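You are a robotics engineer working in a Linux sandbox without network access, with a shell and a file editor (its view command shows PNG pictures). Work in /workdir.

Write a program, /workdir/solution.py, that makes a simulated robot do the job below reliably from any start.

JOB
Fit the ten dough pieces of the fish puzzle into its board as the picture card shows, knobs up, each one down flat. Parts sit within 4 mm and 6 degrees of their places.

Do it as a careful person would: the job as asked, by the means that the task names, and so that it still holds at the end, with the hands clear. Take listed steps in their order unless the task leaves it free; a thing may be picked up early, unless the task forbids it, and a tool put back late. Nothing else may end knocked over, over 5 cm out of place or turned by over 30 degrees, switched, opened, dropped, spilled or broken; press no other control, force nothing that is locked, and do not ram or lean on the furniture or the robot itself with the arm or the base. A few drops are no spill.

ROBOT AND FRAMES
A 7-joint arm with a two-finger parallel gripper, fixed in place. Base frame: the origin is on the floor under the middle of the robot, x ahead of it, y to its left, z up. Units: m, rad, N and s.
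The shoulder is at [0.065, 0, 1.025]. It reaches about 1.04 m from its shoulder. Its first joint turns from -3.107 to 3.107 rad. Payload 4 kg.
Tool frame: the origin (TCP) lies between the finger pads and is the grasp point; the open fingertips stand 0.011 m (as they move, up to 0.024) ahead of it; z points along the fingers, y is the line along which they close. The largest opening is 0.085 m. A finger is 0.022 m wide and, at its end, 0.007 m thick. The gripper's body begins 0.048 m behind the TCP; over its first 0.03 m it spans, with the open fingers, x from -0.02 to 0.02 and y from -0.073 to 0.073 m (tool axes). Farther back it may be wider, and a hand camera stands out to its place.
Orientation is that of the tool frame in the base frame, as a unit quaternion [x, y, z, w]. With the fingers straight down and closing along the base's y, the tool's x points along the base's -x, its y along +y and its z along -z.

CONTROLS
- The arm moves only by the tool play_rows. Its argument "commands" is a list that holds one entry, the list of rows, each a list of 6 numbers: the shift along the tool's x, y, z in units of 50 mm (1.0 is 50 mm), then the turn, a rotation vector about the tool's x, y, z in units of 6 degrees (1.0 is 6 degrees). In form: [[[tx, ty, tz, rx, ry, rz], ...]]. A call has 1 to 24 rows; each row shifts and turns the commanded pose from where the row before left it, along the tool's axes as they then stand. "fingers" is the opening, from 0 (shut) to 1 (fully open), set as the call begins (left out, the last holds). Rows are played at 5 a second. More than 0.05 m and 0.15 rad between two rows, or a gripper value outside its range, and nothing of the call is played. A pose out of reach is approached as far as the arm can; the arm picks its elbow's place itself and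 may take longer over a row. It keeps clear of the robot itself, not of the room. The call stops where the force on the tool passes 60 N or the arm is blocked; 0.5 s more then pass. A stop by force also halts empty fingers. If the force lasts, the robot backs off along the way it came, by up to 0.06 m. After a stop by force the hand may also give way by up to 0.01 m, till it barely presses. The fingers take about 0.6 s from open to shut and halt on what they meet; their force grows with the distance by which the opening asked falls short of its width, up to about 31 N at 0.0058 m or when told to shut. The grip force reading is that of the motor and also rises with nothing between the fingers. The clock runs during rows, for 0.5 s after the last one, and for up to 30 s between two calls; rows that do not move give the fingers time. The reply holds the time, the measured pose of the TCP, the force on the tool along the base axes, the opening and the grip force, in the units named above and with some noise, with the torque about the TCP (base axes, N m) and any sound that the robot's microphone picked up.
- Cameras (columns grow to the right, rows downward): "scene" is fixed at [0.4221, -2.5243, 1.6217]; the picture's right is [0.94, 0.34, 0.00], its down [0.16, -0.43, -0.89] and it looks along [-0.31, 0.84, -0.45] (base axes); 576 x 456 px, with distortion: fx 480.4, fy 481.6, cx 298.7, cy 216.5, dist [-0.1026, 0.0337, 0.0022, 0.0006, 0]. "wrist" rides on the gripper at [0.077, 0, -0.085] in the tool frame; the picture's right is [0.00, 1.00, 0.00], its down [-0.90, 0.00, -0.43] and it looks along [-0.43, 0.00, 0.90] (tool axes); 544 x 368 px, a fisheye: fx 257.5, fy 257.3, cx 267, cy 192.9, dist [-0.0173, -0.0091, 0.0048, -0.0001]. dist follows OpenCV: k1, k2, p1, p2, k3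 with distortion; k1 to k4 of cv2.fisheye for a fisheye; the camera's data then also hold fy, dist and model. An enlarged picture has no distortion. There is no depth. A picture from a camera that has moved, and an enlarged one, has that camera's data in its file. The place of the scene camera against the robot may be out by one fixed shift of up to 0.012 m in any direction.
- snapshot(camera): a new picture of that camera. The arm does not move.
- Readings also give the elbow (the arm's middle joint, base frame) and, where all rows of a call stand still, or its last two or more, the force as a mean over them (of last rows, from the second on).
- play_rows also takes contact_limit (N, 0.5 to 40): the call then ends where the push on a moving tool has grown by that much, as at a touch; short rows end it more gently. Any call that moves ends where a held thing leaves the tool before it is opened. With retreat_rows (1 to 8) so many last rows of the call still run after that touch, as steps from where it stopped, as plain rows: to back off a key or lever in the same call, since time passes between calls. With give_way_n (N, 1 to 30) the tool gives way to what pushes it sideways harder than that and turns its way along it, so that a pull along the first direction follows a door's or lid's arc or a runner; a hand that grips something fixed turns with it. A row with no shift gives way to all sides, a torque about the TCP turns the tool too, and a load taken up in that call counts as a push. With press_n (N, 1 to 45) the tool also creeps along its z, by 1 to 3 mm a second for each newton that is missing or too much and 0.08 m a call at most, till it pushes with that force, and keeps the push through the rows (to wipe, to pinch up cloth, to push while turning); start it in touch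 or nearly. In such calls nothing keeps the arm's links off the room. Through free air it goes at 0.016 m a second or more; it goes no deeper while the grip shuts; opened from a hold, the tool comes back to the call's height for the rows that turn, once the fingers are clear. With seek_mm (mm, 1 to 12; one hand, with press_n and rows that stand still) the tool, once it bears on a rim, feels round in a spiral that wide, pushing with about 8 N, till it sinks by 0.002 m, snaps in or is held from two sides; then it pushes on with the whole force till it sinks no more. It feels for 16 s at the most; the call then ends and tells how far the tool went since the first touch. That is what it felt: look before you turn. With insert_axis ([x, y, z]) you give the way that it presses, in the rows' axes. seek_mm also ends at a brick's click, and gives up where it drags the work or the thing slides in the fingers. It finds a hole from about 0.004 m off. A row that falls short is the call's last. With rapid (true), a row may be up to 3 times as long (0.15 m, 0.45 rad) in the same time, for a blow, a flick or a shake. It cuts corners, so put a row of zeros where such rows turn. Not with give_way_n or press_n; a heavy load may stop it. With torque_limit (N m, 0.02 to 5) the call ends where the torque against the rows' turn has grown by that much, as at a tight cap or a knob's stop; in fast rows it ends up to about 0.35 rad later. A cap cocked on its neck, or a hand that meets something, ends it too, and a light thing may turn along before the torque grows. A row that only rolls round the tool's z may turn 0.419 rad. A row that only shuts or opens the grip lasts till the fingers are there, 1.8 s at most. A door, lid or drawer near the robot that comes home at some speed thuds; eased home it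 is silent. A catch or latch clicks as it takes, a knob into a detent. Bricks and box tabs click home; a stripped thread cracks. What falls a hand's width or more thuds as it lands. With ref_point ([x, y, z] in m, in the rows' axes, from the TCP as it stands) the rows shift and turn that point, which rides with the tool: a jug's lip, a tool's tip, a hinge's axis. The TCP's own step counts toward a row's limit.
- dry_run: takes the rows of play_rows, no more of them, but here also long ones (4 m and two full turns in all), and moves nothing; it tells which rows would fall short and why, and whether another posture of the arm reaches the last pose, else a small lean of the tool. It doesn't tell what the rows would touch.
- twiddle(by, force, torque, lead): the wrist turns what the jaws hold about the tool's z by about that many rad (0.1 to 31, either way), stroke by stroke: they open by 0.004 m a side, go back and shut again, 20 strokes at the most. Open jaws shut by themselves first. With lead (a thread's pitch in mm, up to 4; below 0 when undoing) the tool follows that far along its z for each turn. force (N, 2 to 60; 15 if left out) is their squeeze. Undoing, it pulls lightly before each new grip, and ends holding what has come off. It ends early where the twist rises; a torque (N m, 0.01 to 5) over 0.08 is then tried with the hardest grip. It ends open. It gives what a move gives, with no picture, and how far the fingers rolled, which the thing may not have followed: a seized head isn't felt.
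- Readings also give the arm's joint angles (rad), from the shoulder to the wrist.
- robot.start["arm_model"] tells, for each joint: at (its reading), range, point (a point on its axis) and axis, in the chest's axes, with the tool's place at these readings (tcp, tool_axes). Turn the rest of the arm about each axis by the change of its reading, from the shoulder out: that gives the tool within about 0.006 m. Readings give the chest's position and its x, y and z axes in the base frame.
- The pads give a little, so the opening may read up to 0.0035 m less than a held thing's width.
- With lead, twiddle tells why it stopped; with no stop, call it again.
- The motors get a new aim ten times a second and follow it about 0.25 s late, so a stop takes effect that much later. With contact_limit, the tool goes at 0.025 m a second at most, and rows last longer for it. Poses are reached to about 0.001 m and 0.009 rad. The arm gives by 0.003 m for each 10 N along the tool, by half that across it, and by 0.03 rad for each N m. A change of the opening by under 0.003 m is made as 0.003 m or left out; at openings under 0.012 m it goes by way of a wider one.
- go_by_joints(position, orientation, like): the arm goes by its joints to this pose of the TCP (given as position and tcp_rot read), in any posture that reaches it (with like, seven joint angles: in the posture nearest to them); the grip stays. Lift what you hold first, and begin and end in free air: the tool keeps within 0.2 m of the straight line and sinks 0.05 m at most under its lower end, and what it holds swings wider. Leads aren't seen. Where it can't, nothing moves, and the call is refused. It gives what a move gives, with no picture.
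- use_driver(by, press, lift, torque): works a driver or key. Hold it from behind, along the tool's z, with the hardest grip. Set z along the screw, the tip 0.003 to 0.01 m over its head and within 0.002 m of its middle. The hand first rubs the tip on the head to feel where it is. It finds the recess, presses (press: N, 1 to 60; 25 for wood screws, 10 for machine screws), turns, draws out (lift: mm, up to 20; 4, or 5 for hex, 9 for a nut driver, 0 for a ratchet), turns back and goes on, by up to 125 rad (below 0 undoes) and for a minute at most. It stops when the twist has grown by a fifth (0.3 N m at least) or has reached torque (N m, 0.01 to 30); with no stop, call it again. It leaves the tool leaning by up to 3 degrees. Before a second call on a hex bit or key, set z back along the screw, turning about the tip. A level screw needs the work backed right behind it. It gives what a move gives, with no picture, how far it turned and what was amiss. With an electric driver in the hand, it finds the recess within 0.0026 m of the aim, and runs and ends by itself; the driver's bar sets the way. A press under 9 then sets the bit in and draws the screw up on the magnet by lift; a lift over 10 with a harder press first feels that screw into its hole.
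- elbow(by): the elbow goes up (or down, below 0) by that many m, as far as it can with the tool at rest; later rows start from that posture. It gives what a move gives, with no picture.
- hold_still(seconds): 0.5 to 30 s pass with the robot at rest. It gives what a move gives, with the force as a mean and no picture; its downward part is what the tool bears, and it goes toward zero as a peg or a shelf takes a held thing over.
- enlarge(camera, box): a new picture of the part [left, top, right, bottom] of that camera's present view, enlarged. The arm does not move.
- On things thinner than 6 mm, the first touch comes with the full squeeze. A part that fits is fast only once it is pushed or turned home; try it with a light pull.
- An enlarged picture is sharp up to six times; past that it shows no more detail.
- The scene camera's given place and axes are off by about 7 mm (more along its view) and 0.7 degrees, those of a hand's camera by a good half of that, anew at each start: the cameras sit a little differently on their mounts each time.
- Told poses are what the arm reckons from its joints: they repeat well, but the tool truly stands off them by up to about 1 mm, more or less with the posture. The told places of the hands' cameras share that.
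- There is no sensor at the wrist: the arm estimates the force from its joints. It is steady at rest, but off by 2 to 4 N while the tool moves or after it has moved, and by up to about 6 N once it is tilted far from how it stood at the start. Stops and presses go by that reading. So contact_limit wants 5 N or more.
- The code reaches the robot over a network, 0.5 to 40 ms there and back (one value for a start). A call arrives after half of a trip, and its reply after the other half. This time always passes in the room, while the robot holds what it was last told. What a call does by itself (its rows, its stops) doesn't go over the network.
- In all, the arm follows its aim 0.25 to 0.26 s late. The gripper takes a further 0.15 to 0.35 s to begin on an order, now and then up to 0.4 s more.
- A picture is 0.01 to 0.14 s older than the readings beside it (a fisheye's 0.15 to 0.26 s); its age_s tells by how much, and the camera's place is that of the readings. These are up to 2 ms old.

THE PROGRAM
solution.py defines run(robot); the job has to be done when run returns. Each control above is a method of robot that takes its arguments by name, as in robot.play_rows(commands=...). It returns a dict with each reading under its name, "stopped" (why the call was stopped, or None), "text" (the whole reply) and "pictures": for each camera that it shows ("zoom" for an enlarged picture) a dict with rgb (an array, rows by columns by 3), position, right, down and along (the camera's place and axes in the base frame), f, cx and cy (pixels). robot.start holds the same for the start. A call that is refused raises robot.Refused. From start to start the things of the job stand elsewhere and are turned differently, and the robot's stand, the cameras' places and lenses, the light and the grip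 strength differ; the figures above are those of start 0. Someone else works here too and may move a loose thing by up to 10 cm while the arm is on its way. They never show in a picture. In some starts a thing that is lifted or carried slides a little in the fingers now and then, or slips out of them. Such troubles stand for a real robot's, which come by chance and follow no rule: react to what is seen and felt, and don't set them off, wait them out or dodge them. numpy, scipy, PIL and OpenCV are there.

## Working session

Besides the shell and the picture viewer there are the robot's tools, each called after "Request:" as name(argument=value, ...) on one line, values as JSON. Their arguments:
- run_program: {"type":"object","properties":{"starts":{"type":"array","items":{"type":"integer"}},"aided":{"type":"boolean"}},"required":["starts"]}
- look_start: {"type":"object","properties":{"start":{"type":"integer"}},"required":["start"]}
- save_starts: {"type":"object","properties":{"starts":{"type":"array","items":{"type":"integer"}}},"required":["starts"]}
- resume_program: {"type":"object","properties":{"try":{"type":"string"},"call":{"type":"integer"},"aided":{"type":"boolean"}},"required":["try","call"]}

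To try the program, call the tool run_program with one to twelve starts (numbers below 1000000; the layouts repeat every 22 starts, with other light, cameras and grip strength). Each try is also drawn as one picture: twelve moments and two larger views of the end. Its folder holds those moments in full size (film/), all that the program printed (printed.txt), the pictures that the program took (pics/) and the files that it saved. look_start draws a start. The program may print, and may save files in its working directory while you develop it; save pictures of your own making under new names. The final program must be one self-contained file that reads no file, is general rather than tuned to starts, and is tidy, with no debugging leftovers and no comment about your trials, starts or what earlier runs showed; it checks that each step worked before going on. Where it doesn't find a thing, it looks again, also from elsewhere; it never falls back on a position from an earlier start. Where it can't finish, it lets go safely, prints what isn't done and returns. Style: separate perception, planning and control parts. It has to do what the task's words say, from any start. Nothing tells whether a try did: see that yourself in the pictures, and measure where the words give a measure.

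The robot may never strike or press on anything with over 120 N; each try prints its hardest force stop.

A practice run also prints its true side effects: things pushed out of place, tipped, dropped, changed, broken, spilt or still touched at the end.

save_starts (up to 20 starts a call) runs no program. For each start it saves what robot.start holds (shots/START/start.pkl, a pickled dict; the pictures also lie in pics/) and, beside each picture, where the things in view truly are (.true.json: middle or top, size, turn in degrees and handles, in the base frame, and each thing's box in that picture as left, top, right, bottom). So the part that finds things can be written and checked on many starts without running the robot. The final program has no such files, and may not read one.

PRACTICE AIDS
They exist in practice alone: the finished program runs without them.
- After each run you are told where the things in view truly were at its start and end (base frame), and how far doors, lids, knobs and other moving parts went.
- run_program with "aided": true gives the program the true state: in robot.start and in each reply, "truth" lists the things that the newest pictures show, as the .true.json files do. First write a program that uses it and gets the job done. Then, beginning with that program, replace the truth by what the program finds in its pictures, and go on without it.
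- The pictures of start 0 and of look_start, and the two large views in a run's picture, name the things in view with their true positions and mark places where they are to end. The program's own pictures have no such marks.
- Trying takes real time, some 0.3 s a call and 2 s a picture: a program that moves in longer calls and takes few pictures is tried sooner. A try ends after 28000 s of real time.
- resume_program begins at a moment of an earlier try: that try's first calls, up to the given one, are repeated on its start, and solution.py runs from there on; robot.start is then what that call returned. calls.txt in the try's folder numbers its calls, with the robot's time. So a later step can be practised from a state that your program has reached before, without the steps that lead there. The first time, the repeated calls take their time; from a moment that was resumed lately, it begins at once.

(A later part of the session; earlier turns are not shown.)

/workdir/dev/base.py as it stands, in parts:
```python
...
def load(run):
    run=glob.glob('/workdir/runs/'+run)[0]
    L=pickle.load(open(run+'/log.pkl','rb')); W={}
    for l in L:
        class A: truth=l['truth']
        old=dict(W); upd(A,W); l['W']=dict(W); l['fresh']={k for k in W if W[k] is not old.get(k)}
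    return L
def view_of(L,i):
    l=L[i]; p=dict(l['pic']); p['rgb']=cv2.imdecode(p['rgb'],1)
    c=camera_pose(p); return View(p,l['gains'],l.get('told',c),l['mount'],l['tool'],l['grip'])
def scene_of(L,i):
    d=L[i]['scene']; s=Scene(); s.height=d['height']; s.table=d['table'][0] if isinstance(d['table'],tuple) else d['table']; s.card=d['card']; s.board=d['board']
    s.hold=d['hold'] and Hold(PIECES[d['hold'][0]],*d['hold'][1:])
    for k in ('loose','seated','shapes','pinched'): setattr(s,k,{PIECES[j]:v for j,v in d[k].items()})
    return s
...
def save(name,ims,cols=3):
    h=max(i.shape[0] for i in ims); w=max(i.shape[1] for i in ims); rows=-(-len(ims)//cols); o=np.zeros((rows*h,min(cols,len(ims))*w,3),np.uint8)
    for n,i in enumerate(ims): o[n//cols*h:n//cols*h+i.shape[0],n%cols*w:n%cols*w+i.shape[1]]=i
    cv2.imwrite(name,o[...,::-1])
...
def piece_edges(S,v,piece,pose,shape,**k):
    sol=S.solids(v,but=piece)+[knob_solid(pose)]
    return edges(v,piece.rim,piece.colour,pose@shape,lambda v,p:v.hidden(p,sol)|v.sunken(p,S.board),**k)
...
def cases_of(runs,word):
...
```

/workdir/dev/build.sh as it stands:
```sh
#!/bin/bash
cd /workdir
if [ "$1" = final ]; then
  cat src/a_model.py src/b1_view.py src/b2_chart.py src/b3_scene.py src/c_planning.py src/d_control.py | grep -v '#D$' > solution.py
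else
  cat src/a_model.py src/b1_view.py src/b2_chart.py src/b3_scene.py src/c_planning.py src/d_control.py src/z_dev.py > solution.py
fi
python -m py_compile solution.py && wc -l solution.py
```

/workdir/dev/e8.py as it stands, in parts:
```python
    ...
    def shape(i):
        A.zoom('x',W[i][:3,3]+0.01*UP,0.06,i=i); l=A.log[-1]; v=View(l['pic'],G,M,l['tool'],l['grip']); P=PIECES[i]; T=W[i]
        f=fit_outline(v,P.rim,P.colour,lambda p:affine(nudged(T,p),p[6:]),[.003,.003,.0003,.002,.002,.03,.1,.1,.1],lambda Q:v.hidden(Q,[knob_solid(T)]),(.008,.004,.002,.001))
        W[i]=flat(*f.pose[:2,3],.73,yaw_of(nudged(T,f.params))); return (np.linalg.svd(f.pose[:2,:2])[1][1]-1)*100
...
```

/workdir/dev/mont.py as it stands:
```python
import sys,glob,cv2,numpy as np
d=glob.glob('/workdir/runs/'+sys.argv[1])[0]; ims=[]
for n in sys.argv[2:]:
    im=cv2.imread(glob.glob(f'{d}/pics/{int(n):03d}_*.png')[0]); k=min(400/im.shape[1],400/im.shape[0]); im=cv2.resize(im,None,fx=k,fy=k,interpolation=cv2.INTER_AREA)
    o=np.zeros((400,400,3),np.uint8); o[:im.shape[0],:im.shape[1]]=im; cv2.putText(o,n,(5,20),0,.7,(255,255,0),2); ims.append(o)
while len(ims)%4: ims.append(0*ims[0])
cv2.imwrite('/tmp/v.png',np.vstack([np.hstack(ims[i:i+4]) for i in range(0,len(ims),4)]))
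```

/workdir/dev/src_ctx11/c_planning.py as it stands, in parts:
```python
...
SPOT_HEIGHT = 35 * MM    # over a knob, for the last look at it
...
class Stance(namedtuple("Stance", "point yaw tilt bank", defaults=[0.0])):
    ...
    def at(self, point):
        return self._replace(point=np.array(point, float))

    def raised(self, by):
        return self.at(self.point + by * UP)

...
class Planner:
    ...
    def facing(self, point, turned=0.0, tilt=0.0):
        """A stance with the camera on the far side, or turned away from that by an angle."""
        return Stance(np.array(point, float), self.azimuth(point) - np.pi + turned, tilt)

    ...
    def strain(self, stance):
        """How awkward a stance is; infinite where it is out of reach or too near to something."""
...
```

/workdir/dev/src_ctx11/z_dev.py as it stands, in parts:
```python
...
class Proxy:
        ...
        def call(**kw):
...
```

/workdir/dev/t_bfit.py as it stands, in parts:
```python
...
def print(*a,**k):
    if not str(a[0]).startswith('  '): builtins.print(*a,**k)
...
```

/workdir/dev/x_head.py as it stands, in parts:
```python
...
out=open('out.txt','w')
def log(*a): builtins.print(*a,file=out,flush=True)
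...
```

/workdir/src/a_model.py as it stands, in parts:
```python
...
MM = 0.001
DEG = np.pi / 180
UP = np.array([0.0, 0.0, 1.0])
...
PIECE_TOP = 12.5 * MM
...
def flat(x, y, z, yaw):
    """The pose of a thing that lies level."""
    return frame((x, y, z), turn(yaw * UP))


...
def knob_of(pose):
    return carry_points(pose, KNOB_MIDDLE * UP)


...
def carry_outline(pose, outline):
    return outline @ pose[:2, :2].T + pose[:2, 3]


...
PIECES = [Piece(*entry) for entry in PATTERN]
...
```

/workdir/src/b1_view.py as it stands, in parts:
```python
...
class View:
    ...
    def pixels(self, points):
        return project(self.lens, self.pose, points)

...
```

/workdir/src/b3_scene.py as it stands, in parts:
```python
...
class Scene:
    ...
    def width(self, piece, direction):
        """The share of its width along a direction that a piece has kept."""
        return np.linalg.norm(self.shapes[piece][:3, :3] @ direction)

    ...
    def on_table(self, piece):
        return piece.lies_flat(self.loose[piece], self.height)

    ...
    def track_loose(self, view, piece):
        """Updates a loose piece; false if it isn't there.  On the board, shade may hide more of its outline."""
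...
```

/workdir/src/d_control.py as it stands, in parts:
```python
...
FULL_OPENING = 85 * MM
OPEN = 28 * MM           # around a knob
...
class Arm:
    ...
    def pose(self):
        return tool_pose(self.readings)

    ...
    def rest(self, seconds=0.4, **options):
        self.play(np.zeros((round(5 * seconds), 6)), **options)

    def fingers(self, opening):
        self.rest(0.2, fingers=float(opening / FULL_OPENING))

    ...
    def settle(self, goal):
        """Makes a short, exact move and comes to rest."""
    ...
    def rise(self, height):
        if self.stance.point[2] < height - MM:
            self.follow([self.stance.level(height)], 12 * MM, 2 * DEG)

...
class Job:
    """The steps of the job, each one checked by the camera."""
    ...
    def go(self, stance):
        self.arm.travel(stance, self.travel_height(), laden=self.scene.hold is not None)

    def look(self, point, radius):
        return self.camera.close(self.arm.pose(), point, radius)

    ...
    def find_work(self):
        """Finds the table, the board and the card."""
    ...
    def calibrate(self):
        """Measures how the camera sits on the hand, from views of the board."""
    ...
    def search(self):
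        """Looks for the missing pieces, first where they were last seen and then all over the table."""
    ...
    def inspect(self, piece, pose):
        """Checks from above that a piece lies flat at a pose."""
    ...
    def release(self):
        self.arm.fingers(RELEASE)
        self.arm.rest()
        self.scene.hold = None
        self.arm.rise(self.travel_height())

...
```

```bash
cd /workdir; cat > dev/t_held.py <<'E'
exec(open('/workdir/dev/base.py').read())
C=[]
for d,L,i,t in cases_of(['085*'],'held'):
    sup=float(t.split(']')[1].split()[0]); C.append((sup,d,i,L[i]['tag'],PIECES[L[i]['scene']['hold'][0]].name))
C.sort(); print(len(C),np.percentile([c[0] for c in C],[1,5,10,25,50])); ims=[]
for c in C[:12]:
    print(c); L=load(c[1]); S=scene_of(L,c[2]); v=view_of(L,c[2]); h=S.hold
    im=piece_edges(S,v,h.piece,v.tool@h.pose,h.shape,reach=2); im=np.uint8(255*(im/255.)**.7); p=np.int32(v.pixels(knob_of(v.tool@h.pose)[None])[0])
    x=int(np.clip(p[0]-170,0,im.shape[1]-340)); y=int(np.clip(p[1]-170,0,im.shape[0]-340)); ims.append(im[y:y+340,x:x+340])
save('/tmp/v.png',ims,4)
E
python dev/t_held.py
```

```text
386 [0.33 0.69 0.78 0.85 0.92]
(0.0, '085_start98', 81, 'seat', 'orange lower tail')
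(0.11, '085_start98', 79, 'align', 'orange lower tail')
(0.22, '085_start90', 56, 'align', 'red upper front')
(0.25, '085_start98', 82, 'align', 'orange lower tail')
(0.35, '085_start84', 90, 'seat', 'pink lower middle')
(0.45, '085_start95', 87, 'seat', 'blue lower front')
(0.45, '085_start96', 80, 'seat', 'blue lower front')
(0.47, '085_start90', 70, 'align', 'red belly fin')
(0.48, '085_start84', 55, 'align', 'red belly fin')
(0.49, '085_start93', 39, 'lay_down', 'purple upper tail')
(0.55, '085_start84', 97, 'align', 'blue lower front')
(0.57, '085_start91', 91, 'seat', 'pink lower middle')
```

View /tmp/v.png

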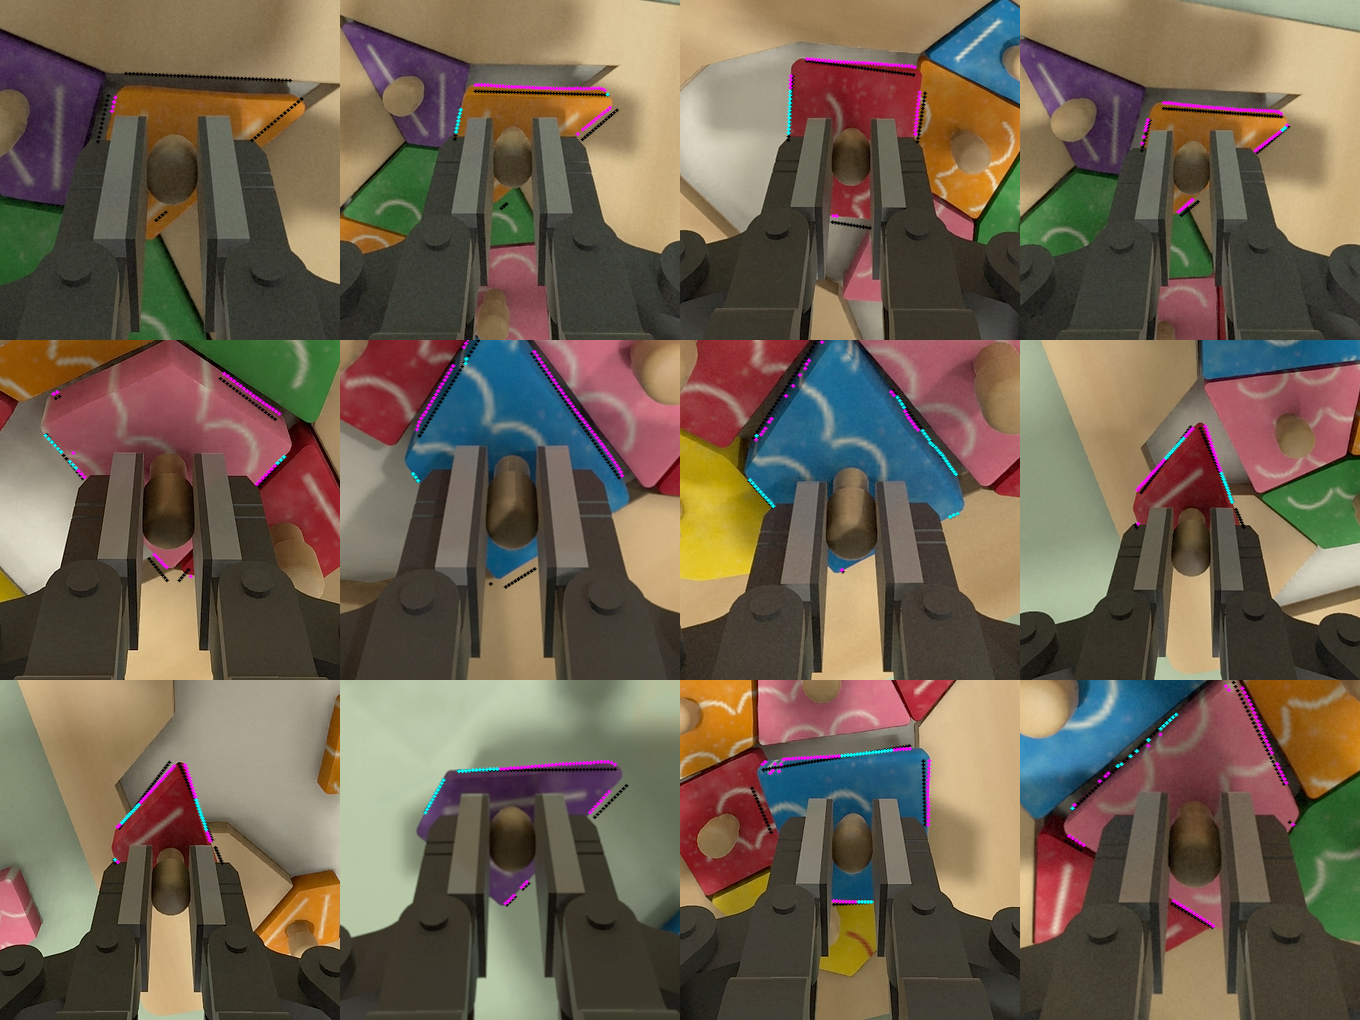

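```bash
cd /workdir; cat > dev/judge.py <<'E'
exec(open('/workdir/dev/base.py').read())
def judge(board,P):
    best=None
    P=np.array(P,float); B=flat(board[0],board[1],0,board[2]*DEG)
    nominal=np.array([p.place[:2,3]+(p.outline.min(0)+p.outline.max(0))/2 for p in PIECES])
    for dy in np.linspace(-.5,.5,11):
        B=flat(board[0],board[1],0,(board[2]+dy)*DEG); e=np.linalg.norm(carry_outline(B,nominal)-P[:,:2],axis=1)*1e3
        if best is None or (e**2).sum()<(best**2).sum(): best=e
    return np.round(best,1),P[:,2]-board[2]
if __name__=='__main__':
    print(judge((0.407,0.435,-41),[(0.336,0.497,-41),(0.394,0.486,-41),(0.358,0.445,-41),(0.431,0.453,-41),(0.397,0.414,-40),(0.446,0.405,-39),(0.499,0.39,-41),(0.461,0.35,-40),(0.464,0.481,-42),(0.368,0.379,-41)]))
E
python dev/judge.py; grep -E "^   (floor|align|half)|CARRY" runs/085_start97/out.txt | tail -22 | cut -c1-150
```

```text
(array([0.4, 0.2, 0.9, 1.4, 2.7, 1.1, 1.8, 1.3, 0.1, 0.3]), array([ 0.,  0.,  0.,  0.,  1.,  2.,  0.,  1., -1.,  0.]))
   half down -1.4439560658274786e-12 3.1 [-0.9, -0.3, 0.7]
   floor [-0.2  -0.15  0.4   0.06 -0.02 -0.21] [-0.18 -0.35  0.04] [-3.14 -0.49 16.86]
CARRY orange lower tail 2.0 8 False t 377.7
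   align [-1.37  1.15 32.58 -0.09  0.15 -1.05] seat [-0.02  0.15  0.14] slide 1.9 4.1
   align [ 0.35  0.72  0.08  0.08  0.14 -0.19] seat [-0.03  0.18  0.12] slide 1.5 3.8
   half down 0.0014363282720717407 3.8 [-0.9, 0.0, -0.2]
   floor [ 0.05  0.02  0.78  0.08  0.14 -0.19] [-0.01  0.23 -0.07] [-2.32 -0.96 16.31]
CARRY orange upper middle 2.2 32 False t 424.3
   align [ 0.07 -0.74 33.02 -0.18 -0.1   1.54] seat [-0.21  0.25 -0.56] slide 0.8 3.4
   align [-0.05  0.01  0.   -0.12 -0.08 -0.18] seat [-0.24  0.25 -0.57] slide 0.5 3.2
   half down -6.173950239940496e-13 3.2 [-0.5, -0.2, 0.7]
   floor [ 0.15  0.41  0.9  -0.12 -0.08 -0.18] [-0.39  0.66 -0.75] [-4.21 -0.24 17.27]
CARRY pink lower middle 2.5 8 False t 468.4
   align [-0.18 -2.5  34.01 -0.33 -0.35 -1.11] seat [-0.5   1.19  0.05] slide 1.1 3.1
   align [ 0.27  0.25 -0.03 -0.38 -0.32 -0.11] seat [-0.58  1.25 -0.01] slide 0.6 2.8
   half down 0.0014334997143419237 3.7 [-0.3, 1.3, 1.0]
   floor [ 0.18  0.04  0.87 -0.39 -0.21 -0.11] [-0.47  1.4  -0.13] [-1.54  0.66 15.7 ]
CARRY green rear 2.9 32 False t 518.4
   align [-0.82 -0.27 33.45  0.39  0.02 -1.65] seat [-0.28  0.62  1.73] slide 0.8 2.7
   align [ 0.13 -0.66 -0.24  0.3  -0.17  0.31] seat [-0.26  0.63  1.73] slide 0.2 2.3
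   half down 7.2235550874211185e-12 2.9 [-0.9, 0.9, 0.4]
   floor [-0.09  0.16  0.26  0.23 -0.16  0.17] [-0.44  0.69  1.9 ] [-4.23 -0.17 17.45]
```

```bash
cd /workdir; cat src/a_model.py src/b1_view.py src/b2_chart.py src/b3_scene.py src/c_planning.py src/d_control.py | grep -v '#D$' > solution.py; cat >> solution.py <<'E'


def run(robot):
    J=Job(robot); A=J.arm; S=J.scene
    J.find_work(); J.search()
    p=PIECES[1]; pose=S.loose[p]; a=J.planner.facing(knob_of(pose),0,16*DEG)
    J.go(a.raised(SPOT_HEIGHT)); A.settle(a)
    for f,n in ((0.,15),(0.4,10)):
        r=robot.play_rows(commands=[[[0]*6]*n],fingers=f); A.readings=r; print(r['grip_width'],r['grip_force'],r['stopped'])
    A.rise(a.point[2]+0.1); A.rest(4)
    r=robot.snapshot(camera='wrist')
    print([t for t in r['truth'] if np.linalg.norm(np.array(t['centre'][:2])-pose[:2,3])<0.03])
    J.look(pose[:3,3],0.06)
E
```

```text
(no output)
```

Request:
run_program(starts=[0], aided=true)

```text
start 0: the program ran to its end; ended at 50 s after 50 calls; force stops 0; side effects: none; picture: runs/086_start0/film.png
truly, at the start (base frame, m): puzzle board middle [0.47, 0.436, 0.738], turned -43.0 degrees; puzzle piece middle [0.701, 0.204, 0.747], turned -49.0 degrees; puzzle piece middle [0.408, 0.248, 0.747], turned -160.0 degrees; puzzle piece middle [0.459, 0.137, 0.747], turned 34.0 degrees; puzzle piece middle [0.308, 0.74, 0.747], turned 21.0 degrees; puzzle piece middle [0.532, 0.074, 0.747], turned -75.0 degrees; puzzle piece middle [0.222, 0.676, 0.747], turned 166.0 degrees; puzzle piece middle [0.56, 0.203, 0.747], turned 51.0 degrees; puzzle piece middle [0.212, 0.435, 0.747], turned 80.0 degrees; puzzle piece middle [0.629, 0.29, 0.747], turned -131.0 degrees; puzzle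 piece middle [0.089, 0.548, 0.747], turned 162.0 degrees
truly, at the end (base frame, m): puzzle board middle [0.47, 0.436, 0.738], turned -43.0 degrees; puzzle piece middle [0.701, 0.204, 0.747], turned -49.0 degrees; puzzle piece middle [0.405, 0.252, 0.747], turned -162.0 degrees; puzzle piece middle [0.459, 0.137, 0.747], turned 34.0 degrees; puzzle piece middle [0.308, 0.74, 0.747], turned 21.0 degrees; puzzle piece middle [0.532, 0.074, 0.747], turned -75.0 degrees; puzzle piece middle [0.222, 0.676, 0.747], turned 166.0 degrees; puzzle piece middle [0.56, 0.203, 0.747], turned 51.0 degrees; puzzle piece middle [0.212, 0.435, 0.747], turned 80.0 degrees; puzzle piece middle [0.629, 0.29, 0.747], turned -131.0 degrees; puzzle piece middle [0.089, 0.548, 0.747], turned 162.0 degrees
0.0049 27.9 None
0.0339 0.1 None
[{'name': 'puzzle piece', 'centre': [0.405, 0.252, 0.747], 'size': [0.056, 0.058, 0.034], 'yaw': -162.0, 'tilt': 1, 'foot_top_z': [0.73, 0.764]}]
```

```bash
cd /workdir; dev/build.sh; python dev/mont.py 086_start0 $(ls runs/086_start0/pics | grep zoom.png | tail -1 | cut -c1-3); python - <<'E'
import cv2; im=cv2.imread('/tmp/v.png'); cv2.imwrite('/tmp/v.png',im[:,:400])
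E
ls runs | sed 's/_start.*//' | uniq -c | tail -50 | awk '{printf "%s:%s ",$2,$1}'; echo; sed -n 25,60p dev/e38.py; head -c 1500 dev/e39.py
```

```text
2049 solution.py
031:1 032:1 033:1 034:3 035:1 036:1 037:4 038:4 039:4 040:6 041:4 042:1 043:2 044:3 045:7 046:2 047:2 048:2 049:1 050:2 051:11 052:1 053:1 054:8 055:4 056:4 057:1 058:1 059:1 060:2 061:1 062:1 063:12 064:1 065:3 066:3 067:6 068:3 069:1 070:4 071:12 072:10 073:12 080:3 081:1 082:12 083:2 084:1 085:12 086:1 
                        A.follow([up._replace(yaw=up.yaw+0.3).at(up.point+(0.03,0,0.02)),up],20*MM,4.5*DEG); A.rest(3)
                        mv=S.track_hold(J.look(J.held_pose()[:3,3],0.075)); lift='lost' if mv is None else '%.1f'%(mv*1e3)
                        rs.append('%.1f/%.1f'%(A.opening()*1e3,A.readings['grip_force'])); A.settle(a)
                except Setback: lift='fell'
            for _ in range(3):
                try: J.release(); J.inspect(p,pose); break
                except Setback: pass
            w=S.width(p,line)
            log(i,ASKS[m],'%.2f %.2f'%(w0,w),lift,*rs)
            if w<0.96: break
def run(robot):
    import builtins
    job = Job(robot); arm = job.arm; cam = job.camera
    np.set_printoptions(precision=2, suppress=True, linewidth=200)
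    K = np.array([1e3, 1e3, 1e3, 57.3, 57.3, 57.3])
    base = arm.stance
    rng = np.random.default_rng(0)
    for k in range(4):
        goal = base._replace(tilt=base.tilt + 0.1 * k, yaw=base.yaw + 0.1 * k).at(base.point + np.r_[rng.normal(size=2) * 0.01, 0.01 * k])
        arm.settle(goal)
        for j in range(4):
            r = robot.enlarge(camera='wrist', box=[200, 100, 260, 160])
            if k == j == 0: builtins.print([x for x in r], r['text'][:300])
            vt = cam.view(r['pictures']['zoom']).tool
            builtins.print(k, j, 'read', difference(arm.pose(), goal.pose()) * K, 'cam', difference(vt, goal.pose()) * K)
            arm.rest(0.2)
    builtins.print(arm.readings['position'], arm.readings['tcp_rot'])
```

View /tmp/v.png

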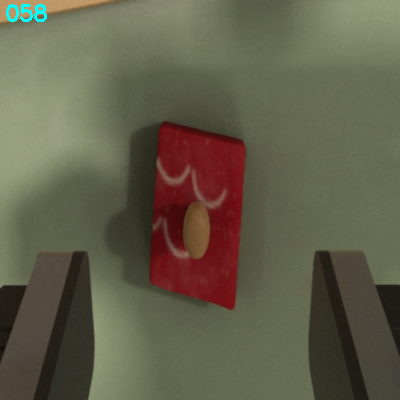

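```bash
cd /workdir; cat > dev/t_jolt.py <<'E'
exec(open('/workdir/dev/base.py').read())
import re
rows=[]
for d in sorted(glob.glob('/workdir/runs/*')):
    n=int(d.split('/')[-1][:3])
    if n<int(sys.argv[1]): continue
    try: txt=open(d+'/out.txt').read(); L=pickle.load(open(d+'/log.pkl','rb'))
    except Exception: continue
    seen=set()
    for blk in txt.split('CARRY ')[1:]:
        head=blk.split('\n')[0].split(); name=' '.join(head[:-5]); tilt=int(head[-4])
        m=re.search(r'pic (\d+) pick call.*?\n   loose .*?\n(.*?)  pic (\d+) (\w+)',blk,re.S)
        if not m or ('pinch' not in m.group(2) and 'STOP' not in m.group(2)): continue
        seg=m.group(2); p=re.search(r'pinch (\S+) (\S+) (\S+)',seg); st=re.search(r'steady (\S+) (\S+)',seg)
        k=[q.name for q in PIECES].index(name); i=int(m.group(3)); sc=L[i]['scene']
        if name in seen: continue
        seen.add(name)
        sh=L[-1]['scene']['shapes'][k]
        rows.append(dict(run=d.split('/')[-1],k=k,tilt=tilt,ask=float(p[1]) if p else np.nan,w=float(p[2])*1e3 if p else np.nan,f=float(p[3]) if p else np.nan,
            sw=float(st[1])*1e3 if st else np.nan,sf=float(st[2]) if st else np.nan,stop='STOP' in seg,dent=1-np.linalg.svd(sh[:2,:2])[1].min(),line=sc['pinched'][k],order=len(seen),
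            tool=L[i]['tool'],pose=sc['loose'].get(k),seg=seg))
pickle.dump(rows,open('/tmp/jolt.pkl','wb'))
print(len(rows),'stops',sum(r['stop'] for r in rows),'dents',sum(r['dent']>.04 for r in rows),'both',sum(r['stop'] and r['dent']>.04 for r in rows))
def table(key,bins):
    v=np.array([r[key] for r in rows],float); b=np.digitize(v,bins); s=np.array([r['stop'] for r in rows]); de=np.array([r['dent']>.04 for r in rows])
    print(key,' '.join(f"{'nan' if j<0 else '<%g'%bins[j] if j<len(bins) else 'more'}:{s[m].sum()},{de[m].sum()}/{m.sum()}" for j in range(-1,len(bins)+1) if (m:=(np.isnan(v) if j<0 else (b==j)&~np.isnan(v))).any()))
table('k',np.arange(1,10)); table('tilt',[1,9,17,25,33]); table('ask',[10.4,10.6,10.8,11,11.2,11.4]); table('f',[4,5,6,7,8]); table('order',np.arange(2,11))
import collections
c=collections.Counter(); 
for r in rows: c[r['run']]+=r['stop']
print(collections.Counter(c.values()))
E
python dev/t_jolt.py 60
```

```text
670 stops 19 dents 42 both 16
k <1:2,2/67 <2:1,2/67 <3:2,2/67 <4:1,1/67 <5:2,4/67 <6:1,3/67 <7:2,11/67 <8:5,5/67 <9:1,10/67 more:2,2/67
tilt <1:3,3/44 <9:2,8/163 <17:13,26/346 <25:0,3/72 <33:1,2/40 more:0,0/5
ask nan:2,2/2 <10.4:1,4/140 <10.6:1,6/144 <10.8:4,10/133 <11:8,12/158 <11.2:2,5/54 <11.4:1,3/37 more:0,0/2
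f nan:2,2/2 <4:0,1/17 <5:2,9/127 <6:4,10/256 <7:6,14/182 <8:1,3/61 more:4,3/25
order <2:3,5/67 <3:2,7/67 <4:1,3/67 <5:1,4/67 <6:2,3/67 <7:5,6/67 <8:1,3/67 <9:1,3/67 <10:1,6/67 more:2,2/67
Counter({0: 55, 1: 7, 2: 4, 4: 1})
```

```bash
cd /workdir; cat > /tmp/j.py <<'E'
import pickle,numpy as np,re
R=pickle.load(open('/tmp/jolt.pkl','rb'))
for r in R:
    if r['stop']:
        a=np.degrees(np.arctan2(r['line'][1],r['line'][0]))%180
        off=None
        print(r['run'],r['k'],r['tilt'],r['ask'],r['f'],'ang %.0f'%a,'dent %.2f'%r['dent'],re.findall(r'STOP (\S+ \S+)',r['seg']),r['sf'])
print([(r['run'][:3]+r['run'][9:],r['k'],round(float(r['dent']),2)) for r in R if r['dent']>.04 and not r['stop']])
E
python /tmp/j.py; ls runs | grep -E "^0(4[0-9]|5[0-9])" | while read d; do [ -f runs/$d/out.txt ] && head -1 runs/$d/out.txt | cut -c1-80 | sed "s/^/$d /"; done | awk -F_ '!s[$1]++'
```

```text
063_start34 7 16 10.8 6.9 ang 132 dent 0.20 ['0.012 1.1'] nan
063_start38 6 16 10.8 8.9 ang 40 dent 0.04 ['0.0208 0.0'] nan
063_start38 7 -10 11.01 8.4 ang 138 dent 0.25 ['0.0124 5.2'] nan
063_start39 7 8 10.8 5.4 ang 135 dent 0.04 ['0.0196 1.9'] nan
070_start38 6 16 10.9 8.7 ang 40 dent 0.23 ['0.0124 5.3', '0.0112 0.1'] 0.0
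070_start38 9 0 nan nan ang 134 dent 0.24 ['0.0208 1.5'] 0.2
071_start49 9 8 10.87 5.7 ang 124 dent 0.06 ['0.0145 2.1'] 2.5
071_start51 7 16 10.32 5.2 ang 35 dent 0.18 ['0.0107 1.4'] 0.9
072_start62 8 16 11.32 6.7 ang 51 dent 0.25 ['0.0132 2.1'] 0.9
072_start62 4 0 nan nan ang 141 dent 0.14 ['0.0132 13.5', '0.0116 0.1'] 1.1
072_start64 2 16 11.12 4.5 ang 138 dent 0.12 ['0.0116 26.4'] 1.0
080_start1006 0 16 10.85 8.5 ang 87 dent 0.12 ['0.0184 2.0'] 1.2
080_start1006 1 16 10.91 4.7 ang 52 dent 0.14 ['0.0119 2.1'] 1.9
085_start90 7 16 10.67 5.9 ang 132 dent 0.15 ['0.0168 2.3'] 1.4
085_start97 0 16 10.9 6.7 ang 99 dent 0.00 ['0.0133 4.5'] 2.3
085_start97 2 16 10.73 6.5 ang 78 dent 0.12 ['0.0118 1.4'] 1.6
085_start97 3 16 10.73 6.2 ang 36 dent 0.10 ['0.0122 1.5'] 1.7
085_start97 5 32 10.52 7.0 ang 111 dent 0.03 ['0.0122 1.5'] 2.6
085_start99 4 16 10.74 6.4 ang 19 dent 0.09 ['0.0132 3.7', '0.0128 0.9'] 1.8
[('06333', 8, 0.05), ('06335', 8, 0.33), ('06340', 8, 0.06), ('06340', 6, 0.1), ('06341', 0, 0.06), ('06341', 6, 0.08), ('06345', 6, 0.04), ('06345', 8, 0.08), ('07144', 8, 0.05), ('07146', 8, 0.06), ('07148', 8, 0.05), ('07148', 6, 0.05), ('07149', 6, 0.15), ('07151', 6, 0.06), ('07152', 8, 0.05), ('07152', 6, 0.08), ('07259', 4, 0.19), ('07259', 6, 0.08), ('07262', 6, 0.06), ('07263', 5, 0.04), ('07263', 6, 0.1), ('07263', 1, 0.08), ('07264', 8, 0.18), ('07363', 5, 0.05), ('08594', 4, 0.08), ('08595', 5, 0.18)]
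040_start10    travel 1 [ 0.6 -0.2  1.1  0.2 -0.1 -0.1] sag 0.000 [0.929, 0.195, 0.279, 1.49
041_start13    travel 1 [-0.  -0.2 -0.2  0.1  0.   0. ] sag -0.001 [0.644, 0.195, -0.03, 1.4
042_start13 red upper front 16 11.0 10.8/0.0 f[ 1. -0.  1.] | 10.8/0.0 f[1. 1. 1.] | 10.8/0.
043_start13 1 4 0 1.7 0.0123 3.9 5.4 0.012 2.9
044_start0 0 9.2 0 2.0 0.0112 6.4 5.5 0.0112 5.8
045_start0    travel 1 [ 0.7  0.3 -0.8  0.3  0.3 -0.1] sag 0.001 [1.372, 0.208, 0.351, 1.48
046_start14    travel 1 [-0.2  0.   0.4  0.2 -0.3  0.1] sag -0.001 [0.579, 0.195, -0.131, 1.
047_start14    travel 1 [-0.5  0.   0.4  0.3 -0.1 -0. ] sag -0.001 [0.579, 0.194, -0.131, 1.
048_start14    travel 1 [-0.   0.4  0.1  0.2 -0.3  0.1] sag -0.001 [0.579, 0.195, -0.131, 1.
050_start14    travel 1 [ 0.1  0.5  0.3  0.2 -0.1 -0.2] sag -0.001 [0.579, 0.197, -0.131, 1.
051_start22    travel 1 [ 1.  -0.1  1.   0.   0.2 -0.1] sag 0.002 [1.25, 0.213, 0.463, 1.482
052_start0 snapshot 0.57 ['stopped', 'text', 'taken', 'pictures'] None taken
053_start0 0 0 0.0123 12.8 3.9 0.0112 6.0 None
054_start0 0 3 11.3 8 0 0 0.0129 6.6 6.6 0.0119 3.3
055_start27 0 4 10.8 16 0 0 0.0112 8.2 7.0 0.0112 6.7
056_start27 0 3 0 1.000 1.005 0.0116 4.1 12.5/9.0 11.6/5.6
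```

```bash
cd /workdir; python dev/t_jolt.py 40 | head -1; cat > /tmp/j.py <<'E'
import pickle,numpy as np,re
R=pickle.load(open('/tmp/jolt.pkl','rb'))
a=np.array([np.degrees(np.arctan2(r['line'][1],r['line'][0]))%180 for r in R]); s=np.array([r['stop'] or r['f']>11 for r in R]); k=np.array([r['k'] for r in R]); sf=np.array([r['sf'] for r in R]);  f=np.array([r['f'] for r in R])
for lo in range(0,180,10):
    m=(a>=lo)&(a<lo+10); print(lo,'%d/%d'%(s[m].sum(),m.sum()),'f %.1f sf %.1f'%(np.nanmean(f[m&~s]),np.nanmean(sf[m&~s])),'sd %.2f'%np.nanstd(sf[m&~s]),np.bincount(k[m],minlength=10))
d=45-abs(a%90-45)
for lo in range(0,45,5):
    m=(d>=lo)&(d<lo+5); print('off axis',lo,'%d/%d'%(s[m].sum(),m.sum()))
E
python /tmp/j.py 2>/dev/null
```

```text
1029 stops 46 dents 91 both 40
0 0/14 f 5.3 sf 3.7 sd 0.35 [0 3 9 0 0 0 0 0 2 0]
10 3/45 f 5.6 sf 3.8 sd 0.51 [ 0 22  0  1 15  0  1  0  0  6]
20 1/23 f 5.7 sf 3.9 sd 0.50 [ 0  0 12  0  0  0  1  9  0  1]
30 4/73 f 5.7 sf 3.6 sd 0.72 [ 0  0  6 23  1  0 21 18  4  0]
40 0/58 f 6.0 sf 3.7 sd 0.58 [ 0 11  0  9  1  1 18  0 18  0]
50 2/57 f 5.7 sf 4.3 sd 3.86 [ 0 26  0  4  0  0  0  3 24  0]
60 1/22 f 5.3 sf 3.7 sd 0.61 [ 0  0  0  3  0  0  0  0  0 19]
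70 6/124 f 5.5 sf 3.7 sd 0.60 [ 8  0 27  0 15  0 28  0  1 45]
80 4/121 f 5.8 sf 3.7 sd 1.01 [11  2 24  1 14 49 16  0  0  4]
90 5/142 f 6.0 sf 3.7 sd 0.69 [55  7  1  6  2 39  0 32  0  0]
100 1/60 f 5.6 sf 3.8 sd 1.14 [ 9 11  0  0  0  6  1  0 33  0]
110 1/22 f 5.3 sf 3.5 sd 0.47 [ 0  0  0 14  1  6  0  0  1  0]
120 1/51 f 5.5 sf 3.5 sd 0.62 [ 5  0  1 21  0  1  0  0  3 20]
130 13/118 f 5.8 sf 3.6 sd 0.80 [ 3  0 19 13 27  0 10 40  0  6]
140 3/58 f 5.9 sf 3.6 sd 0.56 [ 0 21  4  0 27  0  5  1  0  0]
150 0/11 f 6.6 sf 4.1 sd 1.53 [10  0  0  1  0  0  0  0  0  0]
160 1/20 f 5.6 sf 3.5 sd 0.74 [ 1  0  0  7  0  0  0  0 11  1]
170 0/10 f 5.4 sf 3.6 sd 0.35 [1 0 0 0 0 1 2 0 6 0]
off axis 0 7/162
off axis 5 2/125
off axis 10 10/178
off axis 15 1/71
off axis 20 1/51
off axis 25 2/27
off axis 30 2/81
off axis 35 8/158
off axis 40 13/176
```

```bash
cd /workdir; cat > /tmp/j2.py <<'E'
import glob,re,numpy as np
out=[];air=[]
for d in sorted(glob.glob('/workdir/runs/*')):
    if int(d.split('/')[-1][:3])<63: continue
    try: txt=open(d+'/out.txt').read(); C=[l.split() for l in open(d+'/calls.txt')]
    except Exception: continue
    T={int(c[0]):(float(c[1]),c[3]) for c in C if c[0].isdigit()}
    for m in re.finditer(r'pic \d+ pick call (\d+) t (\S+)\n   loose .*\n   pinch .*\n   STOP (\S+ \S+)',txt):
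        t0=float(m[2]); ks=[k for k in T if abs(T[k][0]-t0)<0.06]
        if not ks: continue
        k=max(ks); seq=[T[j] for j in range(k,k+7) if j in T]
        out.append((d.split('/')[-1],m[3],np.round(np.diff([s[0] for s in seq]),1).tolist()))
for o in out: print(o)
E
python /tmp/j2.py | tail -24
```

```text
('072_start59', '0.0132 2.3', [1.1, 0.9, 1.3, 2.4, 3.5, 1.1])
('072_start62', '0.0132 2.1', [1.0, 1.0, 1.1, 1.0, 3.5, 1.1])
('072_start64', '0.0116 26.4', [1.0, 0.9, 1.1, 2.2, 3.5, 1.1])
('080_start1006', '0.0184 2.0', [1.0, 0.9, 1.1, 1.7, 3.5, 1.1])
('080_start1006', '0.0111 0.1', [1.0, 0.9, 1.1, 1.6, 3.6, 0.0])
('080_start1006', '0.0119 2.1', [1.1, 0.9, 1.8, 1.9, 3.5, 0.0])
('080_start1006', '0.0205 0.2', [1.0, 0.9, 1.3, 1.2, 3.6, 1.1])
('080_start1006', '0.0192 2.8', [1.1, 0.9, 1.1, 1.9, 3.5, 0.0])
('085_start90', '0.0168 2.3', [1.2, 0.9, 1.1, 2.0, 3.5, 0.9])
('085_start97', '0.0133 4.5', [1.0, 0.9, 1.1, 3.2, 3.5, 0.0])
('085_start97', '0.0118 1.4', [1.0, 0.9, 1.3, 2.0, 3.6, 1.1])
('085_start97', '0.0122 1.5', [0.9, 0.9, 1.3, 2.0, 3.5, 1.1])
('085_start97', '0.0133 4.3', [1.0, 0.9, 1.1, 3.4, 3.9, 3.5])
('085_start97', '0.0122 1.5', [1.0, 0.9, 1.3, 2.8, 3.5, 0.0])
('085_start99', '0.0132 3.7', [1.0, 0.9, 1.1, 2.4, 1.9, 3.5])
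```

```bash
cd /workdir; for n in 33 34 35 36 37; do echo "== e$n"; grep -v "^ *J=Job\|J.find_work" dev/e$n.py | cut -c1-210 | grep -n -i -E "^[A-Z]+=|for |rest\(|play|rise|lift|mode" | head -12; done; cat dev/xb.sh
```

```text
== e33
5:    for r,z in ((0.33,0.85),(0.45,0.85),(0.6,0.85),(0.45,1.05)):
8:        arm.follow([s0.level(z)],35*MM,7*DEG); robot.elbow(by=0.2); arm.rest()
9:        poses=[arm.pose()]+[P.facing(P.around(a*DEG,r,z),0,10*DEG).pose() for a in range(73,142,3)]
10:        ch=[difference(np.linalg.inv(p)@q,np.eye(4)) for p,q in zip(poses,poses[1:])]
== e34
8:    for r,tilt in ((0.42,8),(0.6,24),(0.8,32)):
13:        for by in (30,50,-70,-30,40):
== e35
3:    def rest(sec,**k):
4:        A.readings=r=robot.play_rows(commands=[[[0]*6]*round(5*sec)],**k)
6:    for i,p in enumerate(PIECES):
7:        for turned in (0,-25,25,-50,50,-75,75,10)[:6]:
17:            rs=[rest(0.2,fingers=f(ask)),rest(3.0)]
18:            if 'STOP' in ''.join(rs): rs+=[rest(0.4) for _ in range(3)]+[rest(3.0),rest(3.0)]
19:            for _ in range(3):
== e36
1:ASKS=(10.8,11.5,11.9,12.3)
4:    def rest(sec,**k):
5:        A.readings=r=robot.play_rows(commands=[[[0]*6]*round(5*sec)],**k)
7:    for i,p in enumerate(PIECES):
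10:        for turned,m in zip((0,-25,25,-50,50,-75,75,10,-10),order):
19:            rs=[rest(0.2,fingers=f(ASKS[m])),rest(3.6)]; lift='-'
23:                        A.rise(a.point[2]+0.02); up=A.stance
24:                        A.follow([up._replace(yaw=up.yaw+0.3).at(up.point+(0.03,0,0.02)),up],20*MM,4.5*DEG); A.rest(3)
25:                        mv=S.track_hold(J.look(J.held_pose()[:3,3],0.075)); lift='lost' if mv is None else '%.1f'%(mv*1e3)
27:                except Setback: lift='fell'
28:            for _ in range(3):
32:            log(i,ASKS[m],'%.2f %.2f'%(w0,w),lift,*rs)
== e37
1:ASKS=(10.7,11.1,11.5,11.75)
4:    def rest(sec,**k):
5:        A.readings=r=robot.play_rows(commands=[[[0]*6]*round(5*sec)],**k)
7:    for i,p in enumerate(PIECES):
9:        for turned,m in zip((0,-25,25,-50,50,-75,75,10,-10),order):
18:            rs=[rest(0.2,fingers=f(ASKS[m])),rest(3.6)]; lift='-'
22:                        A.rise(a.point[2]+0.02); up=A.stance
23:                        A.follow([up._replace(yaw=up.yaw+0.3).at(up.point+(0.03,0,0.02)),up],20*MM,4.5*DEG); A.rest(3)
24:                        mv=S.track_hold(J.look(J.held_pose()[:3,3],0.075)); lift='lost' if mv is None else '%.1f'%(mv*1e3)
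26:                except Setback: lift='fell'
27:            for _ in range(3):
31:            log(i,ASKS[m],'%.2f %.2f'%(w0,w),lift,*rs)
#!/bin/bash
cd /workdir; cat src/a_model.py src/b1_view.py src/b2_chart.py src/b3_scene.py src/c_planning.py src/d_control.py dev/x_head.py $1 > solution.py; python -m py_compile solution.py
```

```bash
cd /workdir; cat > dev/e40.py <<'E'
MODES='ABCD'
def run(robot):
    J=Job(robot); A=J.arm; pl=J.planner; S=J.scene; rng=np.random.default_rng(int(robot.start['pictures']['wrist']['rgb'].sum()))
    J.find_work(); J.calibrate(); J.search()
    f=lambda mm: float(mm*MM/FULL_OPENING)
    def play(rows,**k):
        A.readings=r=robot.play_rows(commands=[rows],**k)
        return '%s%.1f/%.1f'%('STOP:' if r['stopped'] else '',r['grip_width']*1e3,r['grip_force'])
    Z=[[0]*6]
    for i,p in enumerate(PIECES):
        order=[*rng.permutation(4),*rng.permutation(4)]
        for turned,m in zip((0,-25,25,-50,50,-75,75,10,-10),order):
            if p not in S.loose or not S.on_table(p): break
            mode=MODES[m]
            pose=S.loose[p]; a=pl.facing(knob_of(pose),turned*DEG,16*DEG)
            if not pl.strain(a)<8: continue
            try:
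                J.go(a.raised(SPOT_HEIGHT)); A.fingers(OPEN)
                if not S.track_loose(J.look(pose[:3,3]+PIECE_TOP*UP,0.07),p): break
                pose=S.loose[p]; a=a.at(knob_of(pose)); A.settle(a.raised(-4*MM) if mode=='D' else a); line=S.pinched[p]=A.pose()[:3,1]@pose[:3,:3]; w0=S.width(p,line)
            except Setback: continue
            rs=[play(Z,fingers=f(11.4 if mode=='C' else 10.8))]
            up=(3*MM*A.pose()[2,:3]/(50*MM)).tolist()
            rs.append(play(([up+[0,0,0]] if mode=='B' else Z)+Z*17))
            if mode=='B': play([[-u for u in up]+[0,0,0]]+Z)
            for _ in range(3):
                try: J.release(); J.inspect(p,pose); break
                except Setback: pass
            w=S.width(p,line)
            log(i,mode,'%.2f %.2f'%(w0,w),*rs)
            if w<0.96: break
E
dev/xb.sh dev/e40.py; cat > dev/ev6.py <<'E'
import glob,sys,collections,numpy as np
T=collections.defaultdict(list)
for pat in sys.argv[1:]:
  for d in sorted(glob.glob('runs/'+pat)):
    t=collections.defaultdict(list)
    for l in open(d+'/out.txt'):
        w=l.split(); j='STOP' in l or float(w[3])<.96; r=(j,float(w[3])<.96,float(w[4].split('/')[1]),float(w[5].split('/')[1])); t[w[1]].append(r); T[w[1]].append(r)
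    print(d[5:],' '.join(f'{k}:{sum(x[0] for x in v)}/{len(v)}' for k,v in sorted(t.items())))
for k,v in sorted(T.items()):
    v=np.array(v,float); print(k,'jolts %d dents %d of %d'%(v[:,0].sum(),v[:,1].sum(),len(v)),'first %.1f steady %.1f'%tuple(np.median(v[v[:,0]==0,2:],0)))
E
```

```text
(no output)
```

Request:
run_program(starts=[97,1006,38,62], aided=true)

```text
start 97: the program ran to its end; ended at 789 s after 719 calls; force stops 0; side effects: none; picture: runs/087_start97/film.png
truly, at the start (base frame, m): puzzle board middle [0.407, 0.435, 0.738], turned -41.0 degrees; puzzle piece middle [0.655, 0.313, 0.747], turned -98.0 degrees; puzzle piece middle [0.145, 0.509, 0.747], turned -28.0 degrees; puzzle piece middle [0.467, 0.196, 0.747], turned -68.0 degrees; puzzle piece middle [0.299, 0.722, 0.747], turned -36.0 degrees; puzzle piece middle [0.34, 0.235, 0.747], turned -147.0 degrees; puzzle piece middle [0.093, 0.63, 0.747], turned 110.0 degrees; puzzle piece middle [0.48, 0.073, 0.747], turned 112.0 degrees; puzzle piece middle [0.135, 0.384, 0.747], turned -103.0 degrees; puzzle piece middle [0.559, 0.142, 0.747], turned 32.0 degrees; puzzle piece middle [0.087, 0.453, 0.747], turned 44.0 degrees
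truly, at the end (base frame, m): puzzle board middle [0.407, 0.435, 0.738], turned -41.0 degrees; puzzle piece middle [0.618, 0.362, 0.747], turned -101.0 degrees; puzzle piece middle [0.144, 0.51, 0.747], turned -27.0 degrees; puzzle piece middle [0.467, 0.196, 0.747], turned -68.0 degrees; puzzle piece middle [0.298, 0.722, 0.747], turned -38.0 degrees; puzzle piece middle [0.34, 0.234, 0.747], turned -146.0 degrees; puzzle piece middle [0.093, 0.631, 0.747], turned 111.0 degrees; puzzle piece middle [0.481, 0.073, 0.747], turned 113.0 degrees; puzzle piece middle [0.136, 0.385, 0.747], turned -103.0 degrees; puzzle piece middle [0.559, 0.143, 0.747], turned 33.0 degrees; puzzle piece middle [0.087, 0.454, 0.747], turned 43.0 degrees

start 1006: the program ran to its end; ended at 914 s after 841 calls; force stops 0; side effects: none; picture: runs/087_start1006/film.png
truly, at the start (base frame, m): puzzle board middle [0.477, 0.336, 0.738], turned -45.0 degrees; puzzle piece middle [0.658, 0.16, 0.747], turned 162.0 degrees; puzzle piece middle [0.314, 0.149, 0.747], turned 138.0 degrees; puzzle piece middle [0.562, 0.081, 0.747], turned -21.0 degrees; puzzle piece middle [0.292, 0.258, 0.747], turned 93.0 degrees; puzzle piece middle [0.441, 0.099, 0.747], turned 69.0 degrees; puzzle piece middle [0.272, 0.493, 0.747], turned -102.0 degrees; puzzle piece middle [0.738, 0.305, 0.747], turned -90.0 degrees; puzzle piece middle [0.192, 0.327, 0.747], turned 31.0 degrees; puzzle piece middle [0.542, -0.022, 0.747], turned -60.0 degrees; puzzle piece middle [0.105, 0.428, 0.747], turned -54.0 degrees
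truly, at the end (base frame, m): puzzle board middle [0.477, 0.336, 0.738], turned -45.0 degrees; puzzle piece middle [0.659, 0.159, 0.747], turned 162.0 degrees; puzzle piece middle [0.314, 0.149, 0.747], turned 138.0 degrees; puzzle piece middle [0.561, 0.08, 0.747], turned -19.0 degrees; puzzle piece middle [0.291, 0.258, 0.747], turned 93.0 degrees; puzzle piece middle [0.44, 0.099, 0.747], turned 69.0 degrees; puzzle piece middle [0.272, 0.493, 0.747], turned -101.0 degrees; puzzle piece middle [0.737, 0.307, 0.747], turned -90.0 degrees; puzzle piece middle [0.191, 0.328, 0.747], turned 31.0 degrees; puzzle piece middle [0.542, -0.021, 0.747], turned -60.0 degrees; puzzle piece middle [0.105, 0.427, 0.747], turned -54.0 degrees

start 38: the program ran to its end; ended at 652 s after 614 calls; force stops 0; side effects: none; picture: runs/087_start38/film.png
truly, at the start (base frame, m): puzzle board middle [0.477, 0.336, 0.738], turned -45.0 degrees; puzzle piece middle [0.658, 0.16, 0.747], turned 162.0 degrees; puzzle piece middle [0.314, 0.149, 0.747], turned 138.0 degrees; puzzle piece middle [0.562, 0.08, 0.747], turned -21.0 degrees; puzzle piece middle [0.292, 0.258, 0.747], turned 93.0 degrees; puzzle piece middle [0.441, 0.099, 0.747], turned 69.0 degrees; puzzle piece middle [0.272, 0.493, 0.747], turned -102.0 degrees; puzzle piece middle [0.738, 0.304, 0.747], turned -90.0 degrees; puzzle piece middle [0.192, 0.327, 0.747], turned 31.0 degrees; puzzle piece middle [0.542, -0.022, 0.747], turned -60.0 degrees; puzzle piece middle [0.105, 0.427, 0.747], turned -54.0 degrees
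truly, at the end (base frame, m): puzzle board middle [0.477, 0.336, 0.738], turned -45.0 degrees; puzzle piece middle [0.659, 0.16, 0.747], turned 163.0 degrees; puzzle piece middle [0.314, 0.149, 0.747], turned 138.0 degrees; puzzle piece middle [0.562, 0.08, 0.747], turned -20.0 degrees; puzzle piece middle [0.292, 0.259, 0.747], turned 92.0 degrees; puzzle piece middle [0.44, 0.099, 0.747], turned 68.0 degrees; puzzle piece middle [0.272, 0.493, 0.747], turned -101.0 degrees; puzzle piece middle [0.738, 0.303, 0.747], turned -89.0 degrees; puzzle piece middle [0.191, 0.327, 0.747], turned 33.0 degrees; puzzle piece middle [0.542, -0.023, 0.747], turned -60.0 degrees; puzzle piece middle [0.105, 0.427, 0.747], turned -54.0 degrees

start 62: the program ran to its end; ended at 1207 s after 1100 calls; force stops 0; side effects: none; picture: runs/087_start62/film.png
truly, at the start (base frame, m): puzzle board middle [0.519, 0.375, 0.738], turned -44.0 degrees; puzzle piece middle [0.694, 0.233, 0.747], turned -13.0 degrees; puzzle piece middle [0.286, 0.304, 0.747], turned 31.0 degrees; puzzle piece middle [0.78, 0.167, 0.747], turned 45.0 degrees; puzzle piece middle [0.397, 0.66, 0.747], turned -61.0 degrees; puzzle piece middle [0.439, 0.198, 0.747], turned -30.0 degrees; puzzle piece middle [0.328, 0.515, 0.747], turned -15.0 degrees; puzzle piece middle [0.615, 0.02, 0.747], turned -167.0 degrees; puzzle piece middle [0.256, 0.411, 0.747], turned -16.0 degrees; puzzle piece middle [0.527, 0.109, 0.747], turned 149.0 degrees; puzzle piece middle [0.173, 0.492, 0.747], turned -76.0 degrees
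truly, at the end (base frame, m): puzzle board middle [0.519, 0.375, 0.738], turned -44.0 degrees; puzzle piece middle [0.693, 0.232, 0.747], turned -12.0 degrees; puzzle piece middle [0.287, 0.304, 0.747], turned 31.0 degrees; puzzle piece middle [0.397, 0.661, 0.747], turned -62.0 degrees; puzzle piece middle [0.439, 0.198, 0.747], turned -30.0 degrees; puzzle piece middle [0.328, 0.516, 0.747], turned -14.0 degrees; puzzle piece middle [0.615, 0.021, 0.747], turned -167.0 degrees; puzzle piece middle [0.257, 0.411, 0.747], turned -16.0 degrees; puzzle piece middle [0.528, 0.109, 0.747], turned 148.0 degrees; puzzle piece middle [0.172, 0.492, 0.747], turned -75.0 degrees
truly, parts that move: mini oven door turns from 0 (shut) to 88 (open) degrees: -0 at the start, -0 to -0 on the way, -0 at the end; top drawer slides from 0 (shut) to 475 (open) mm: 0 at the start, 0 to 0 on the way, 0 at the end
```

```bash
cd /workdir; python dev/ev6.py '087*'; dev/build.sh
```

```text
087_start1006 A:1/6 B:4/10 C:2/8 D:2/8
087_start38 A:3/6 B:6/8 C:0/5 D:1/4
087_start62 A:5/11 B:3/12 C:1/10 D:1/12
087_start97 A:2/9 B:0/4 C:2/7 D:4/7
A jolts 11 dents 9 of 32 first 5.9 steady 3.6
B jolts 13 dents 10 of 34 first 6.5 steady 4.2
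C jolts 5 dents 4 of 30 first 5.0 steady 3.2
D jolts 8 dents 2 of 31 first 5.4 steady 3.6
2049 solution.py
```

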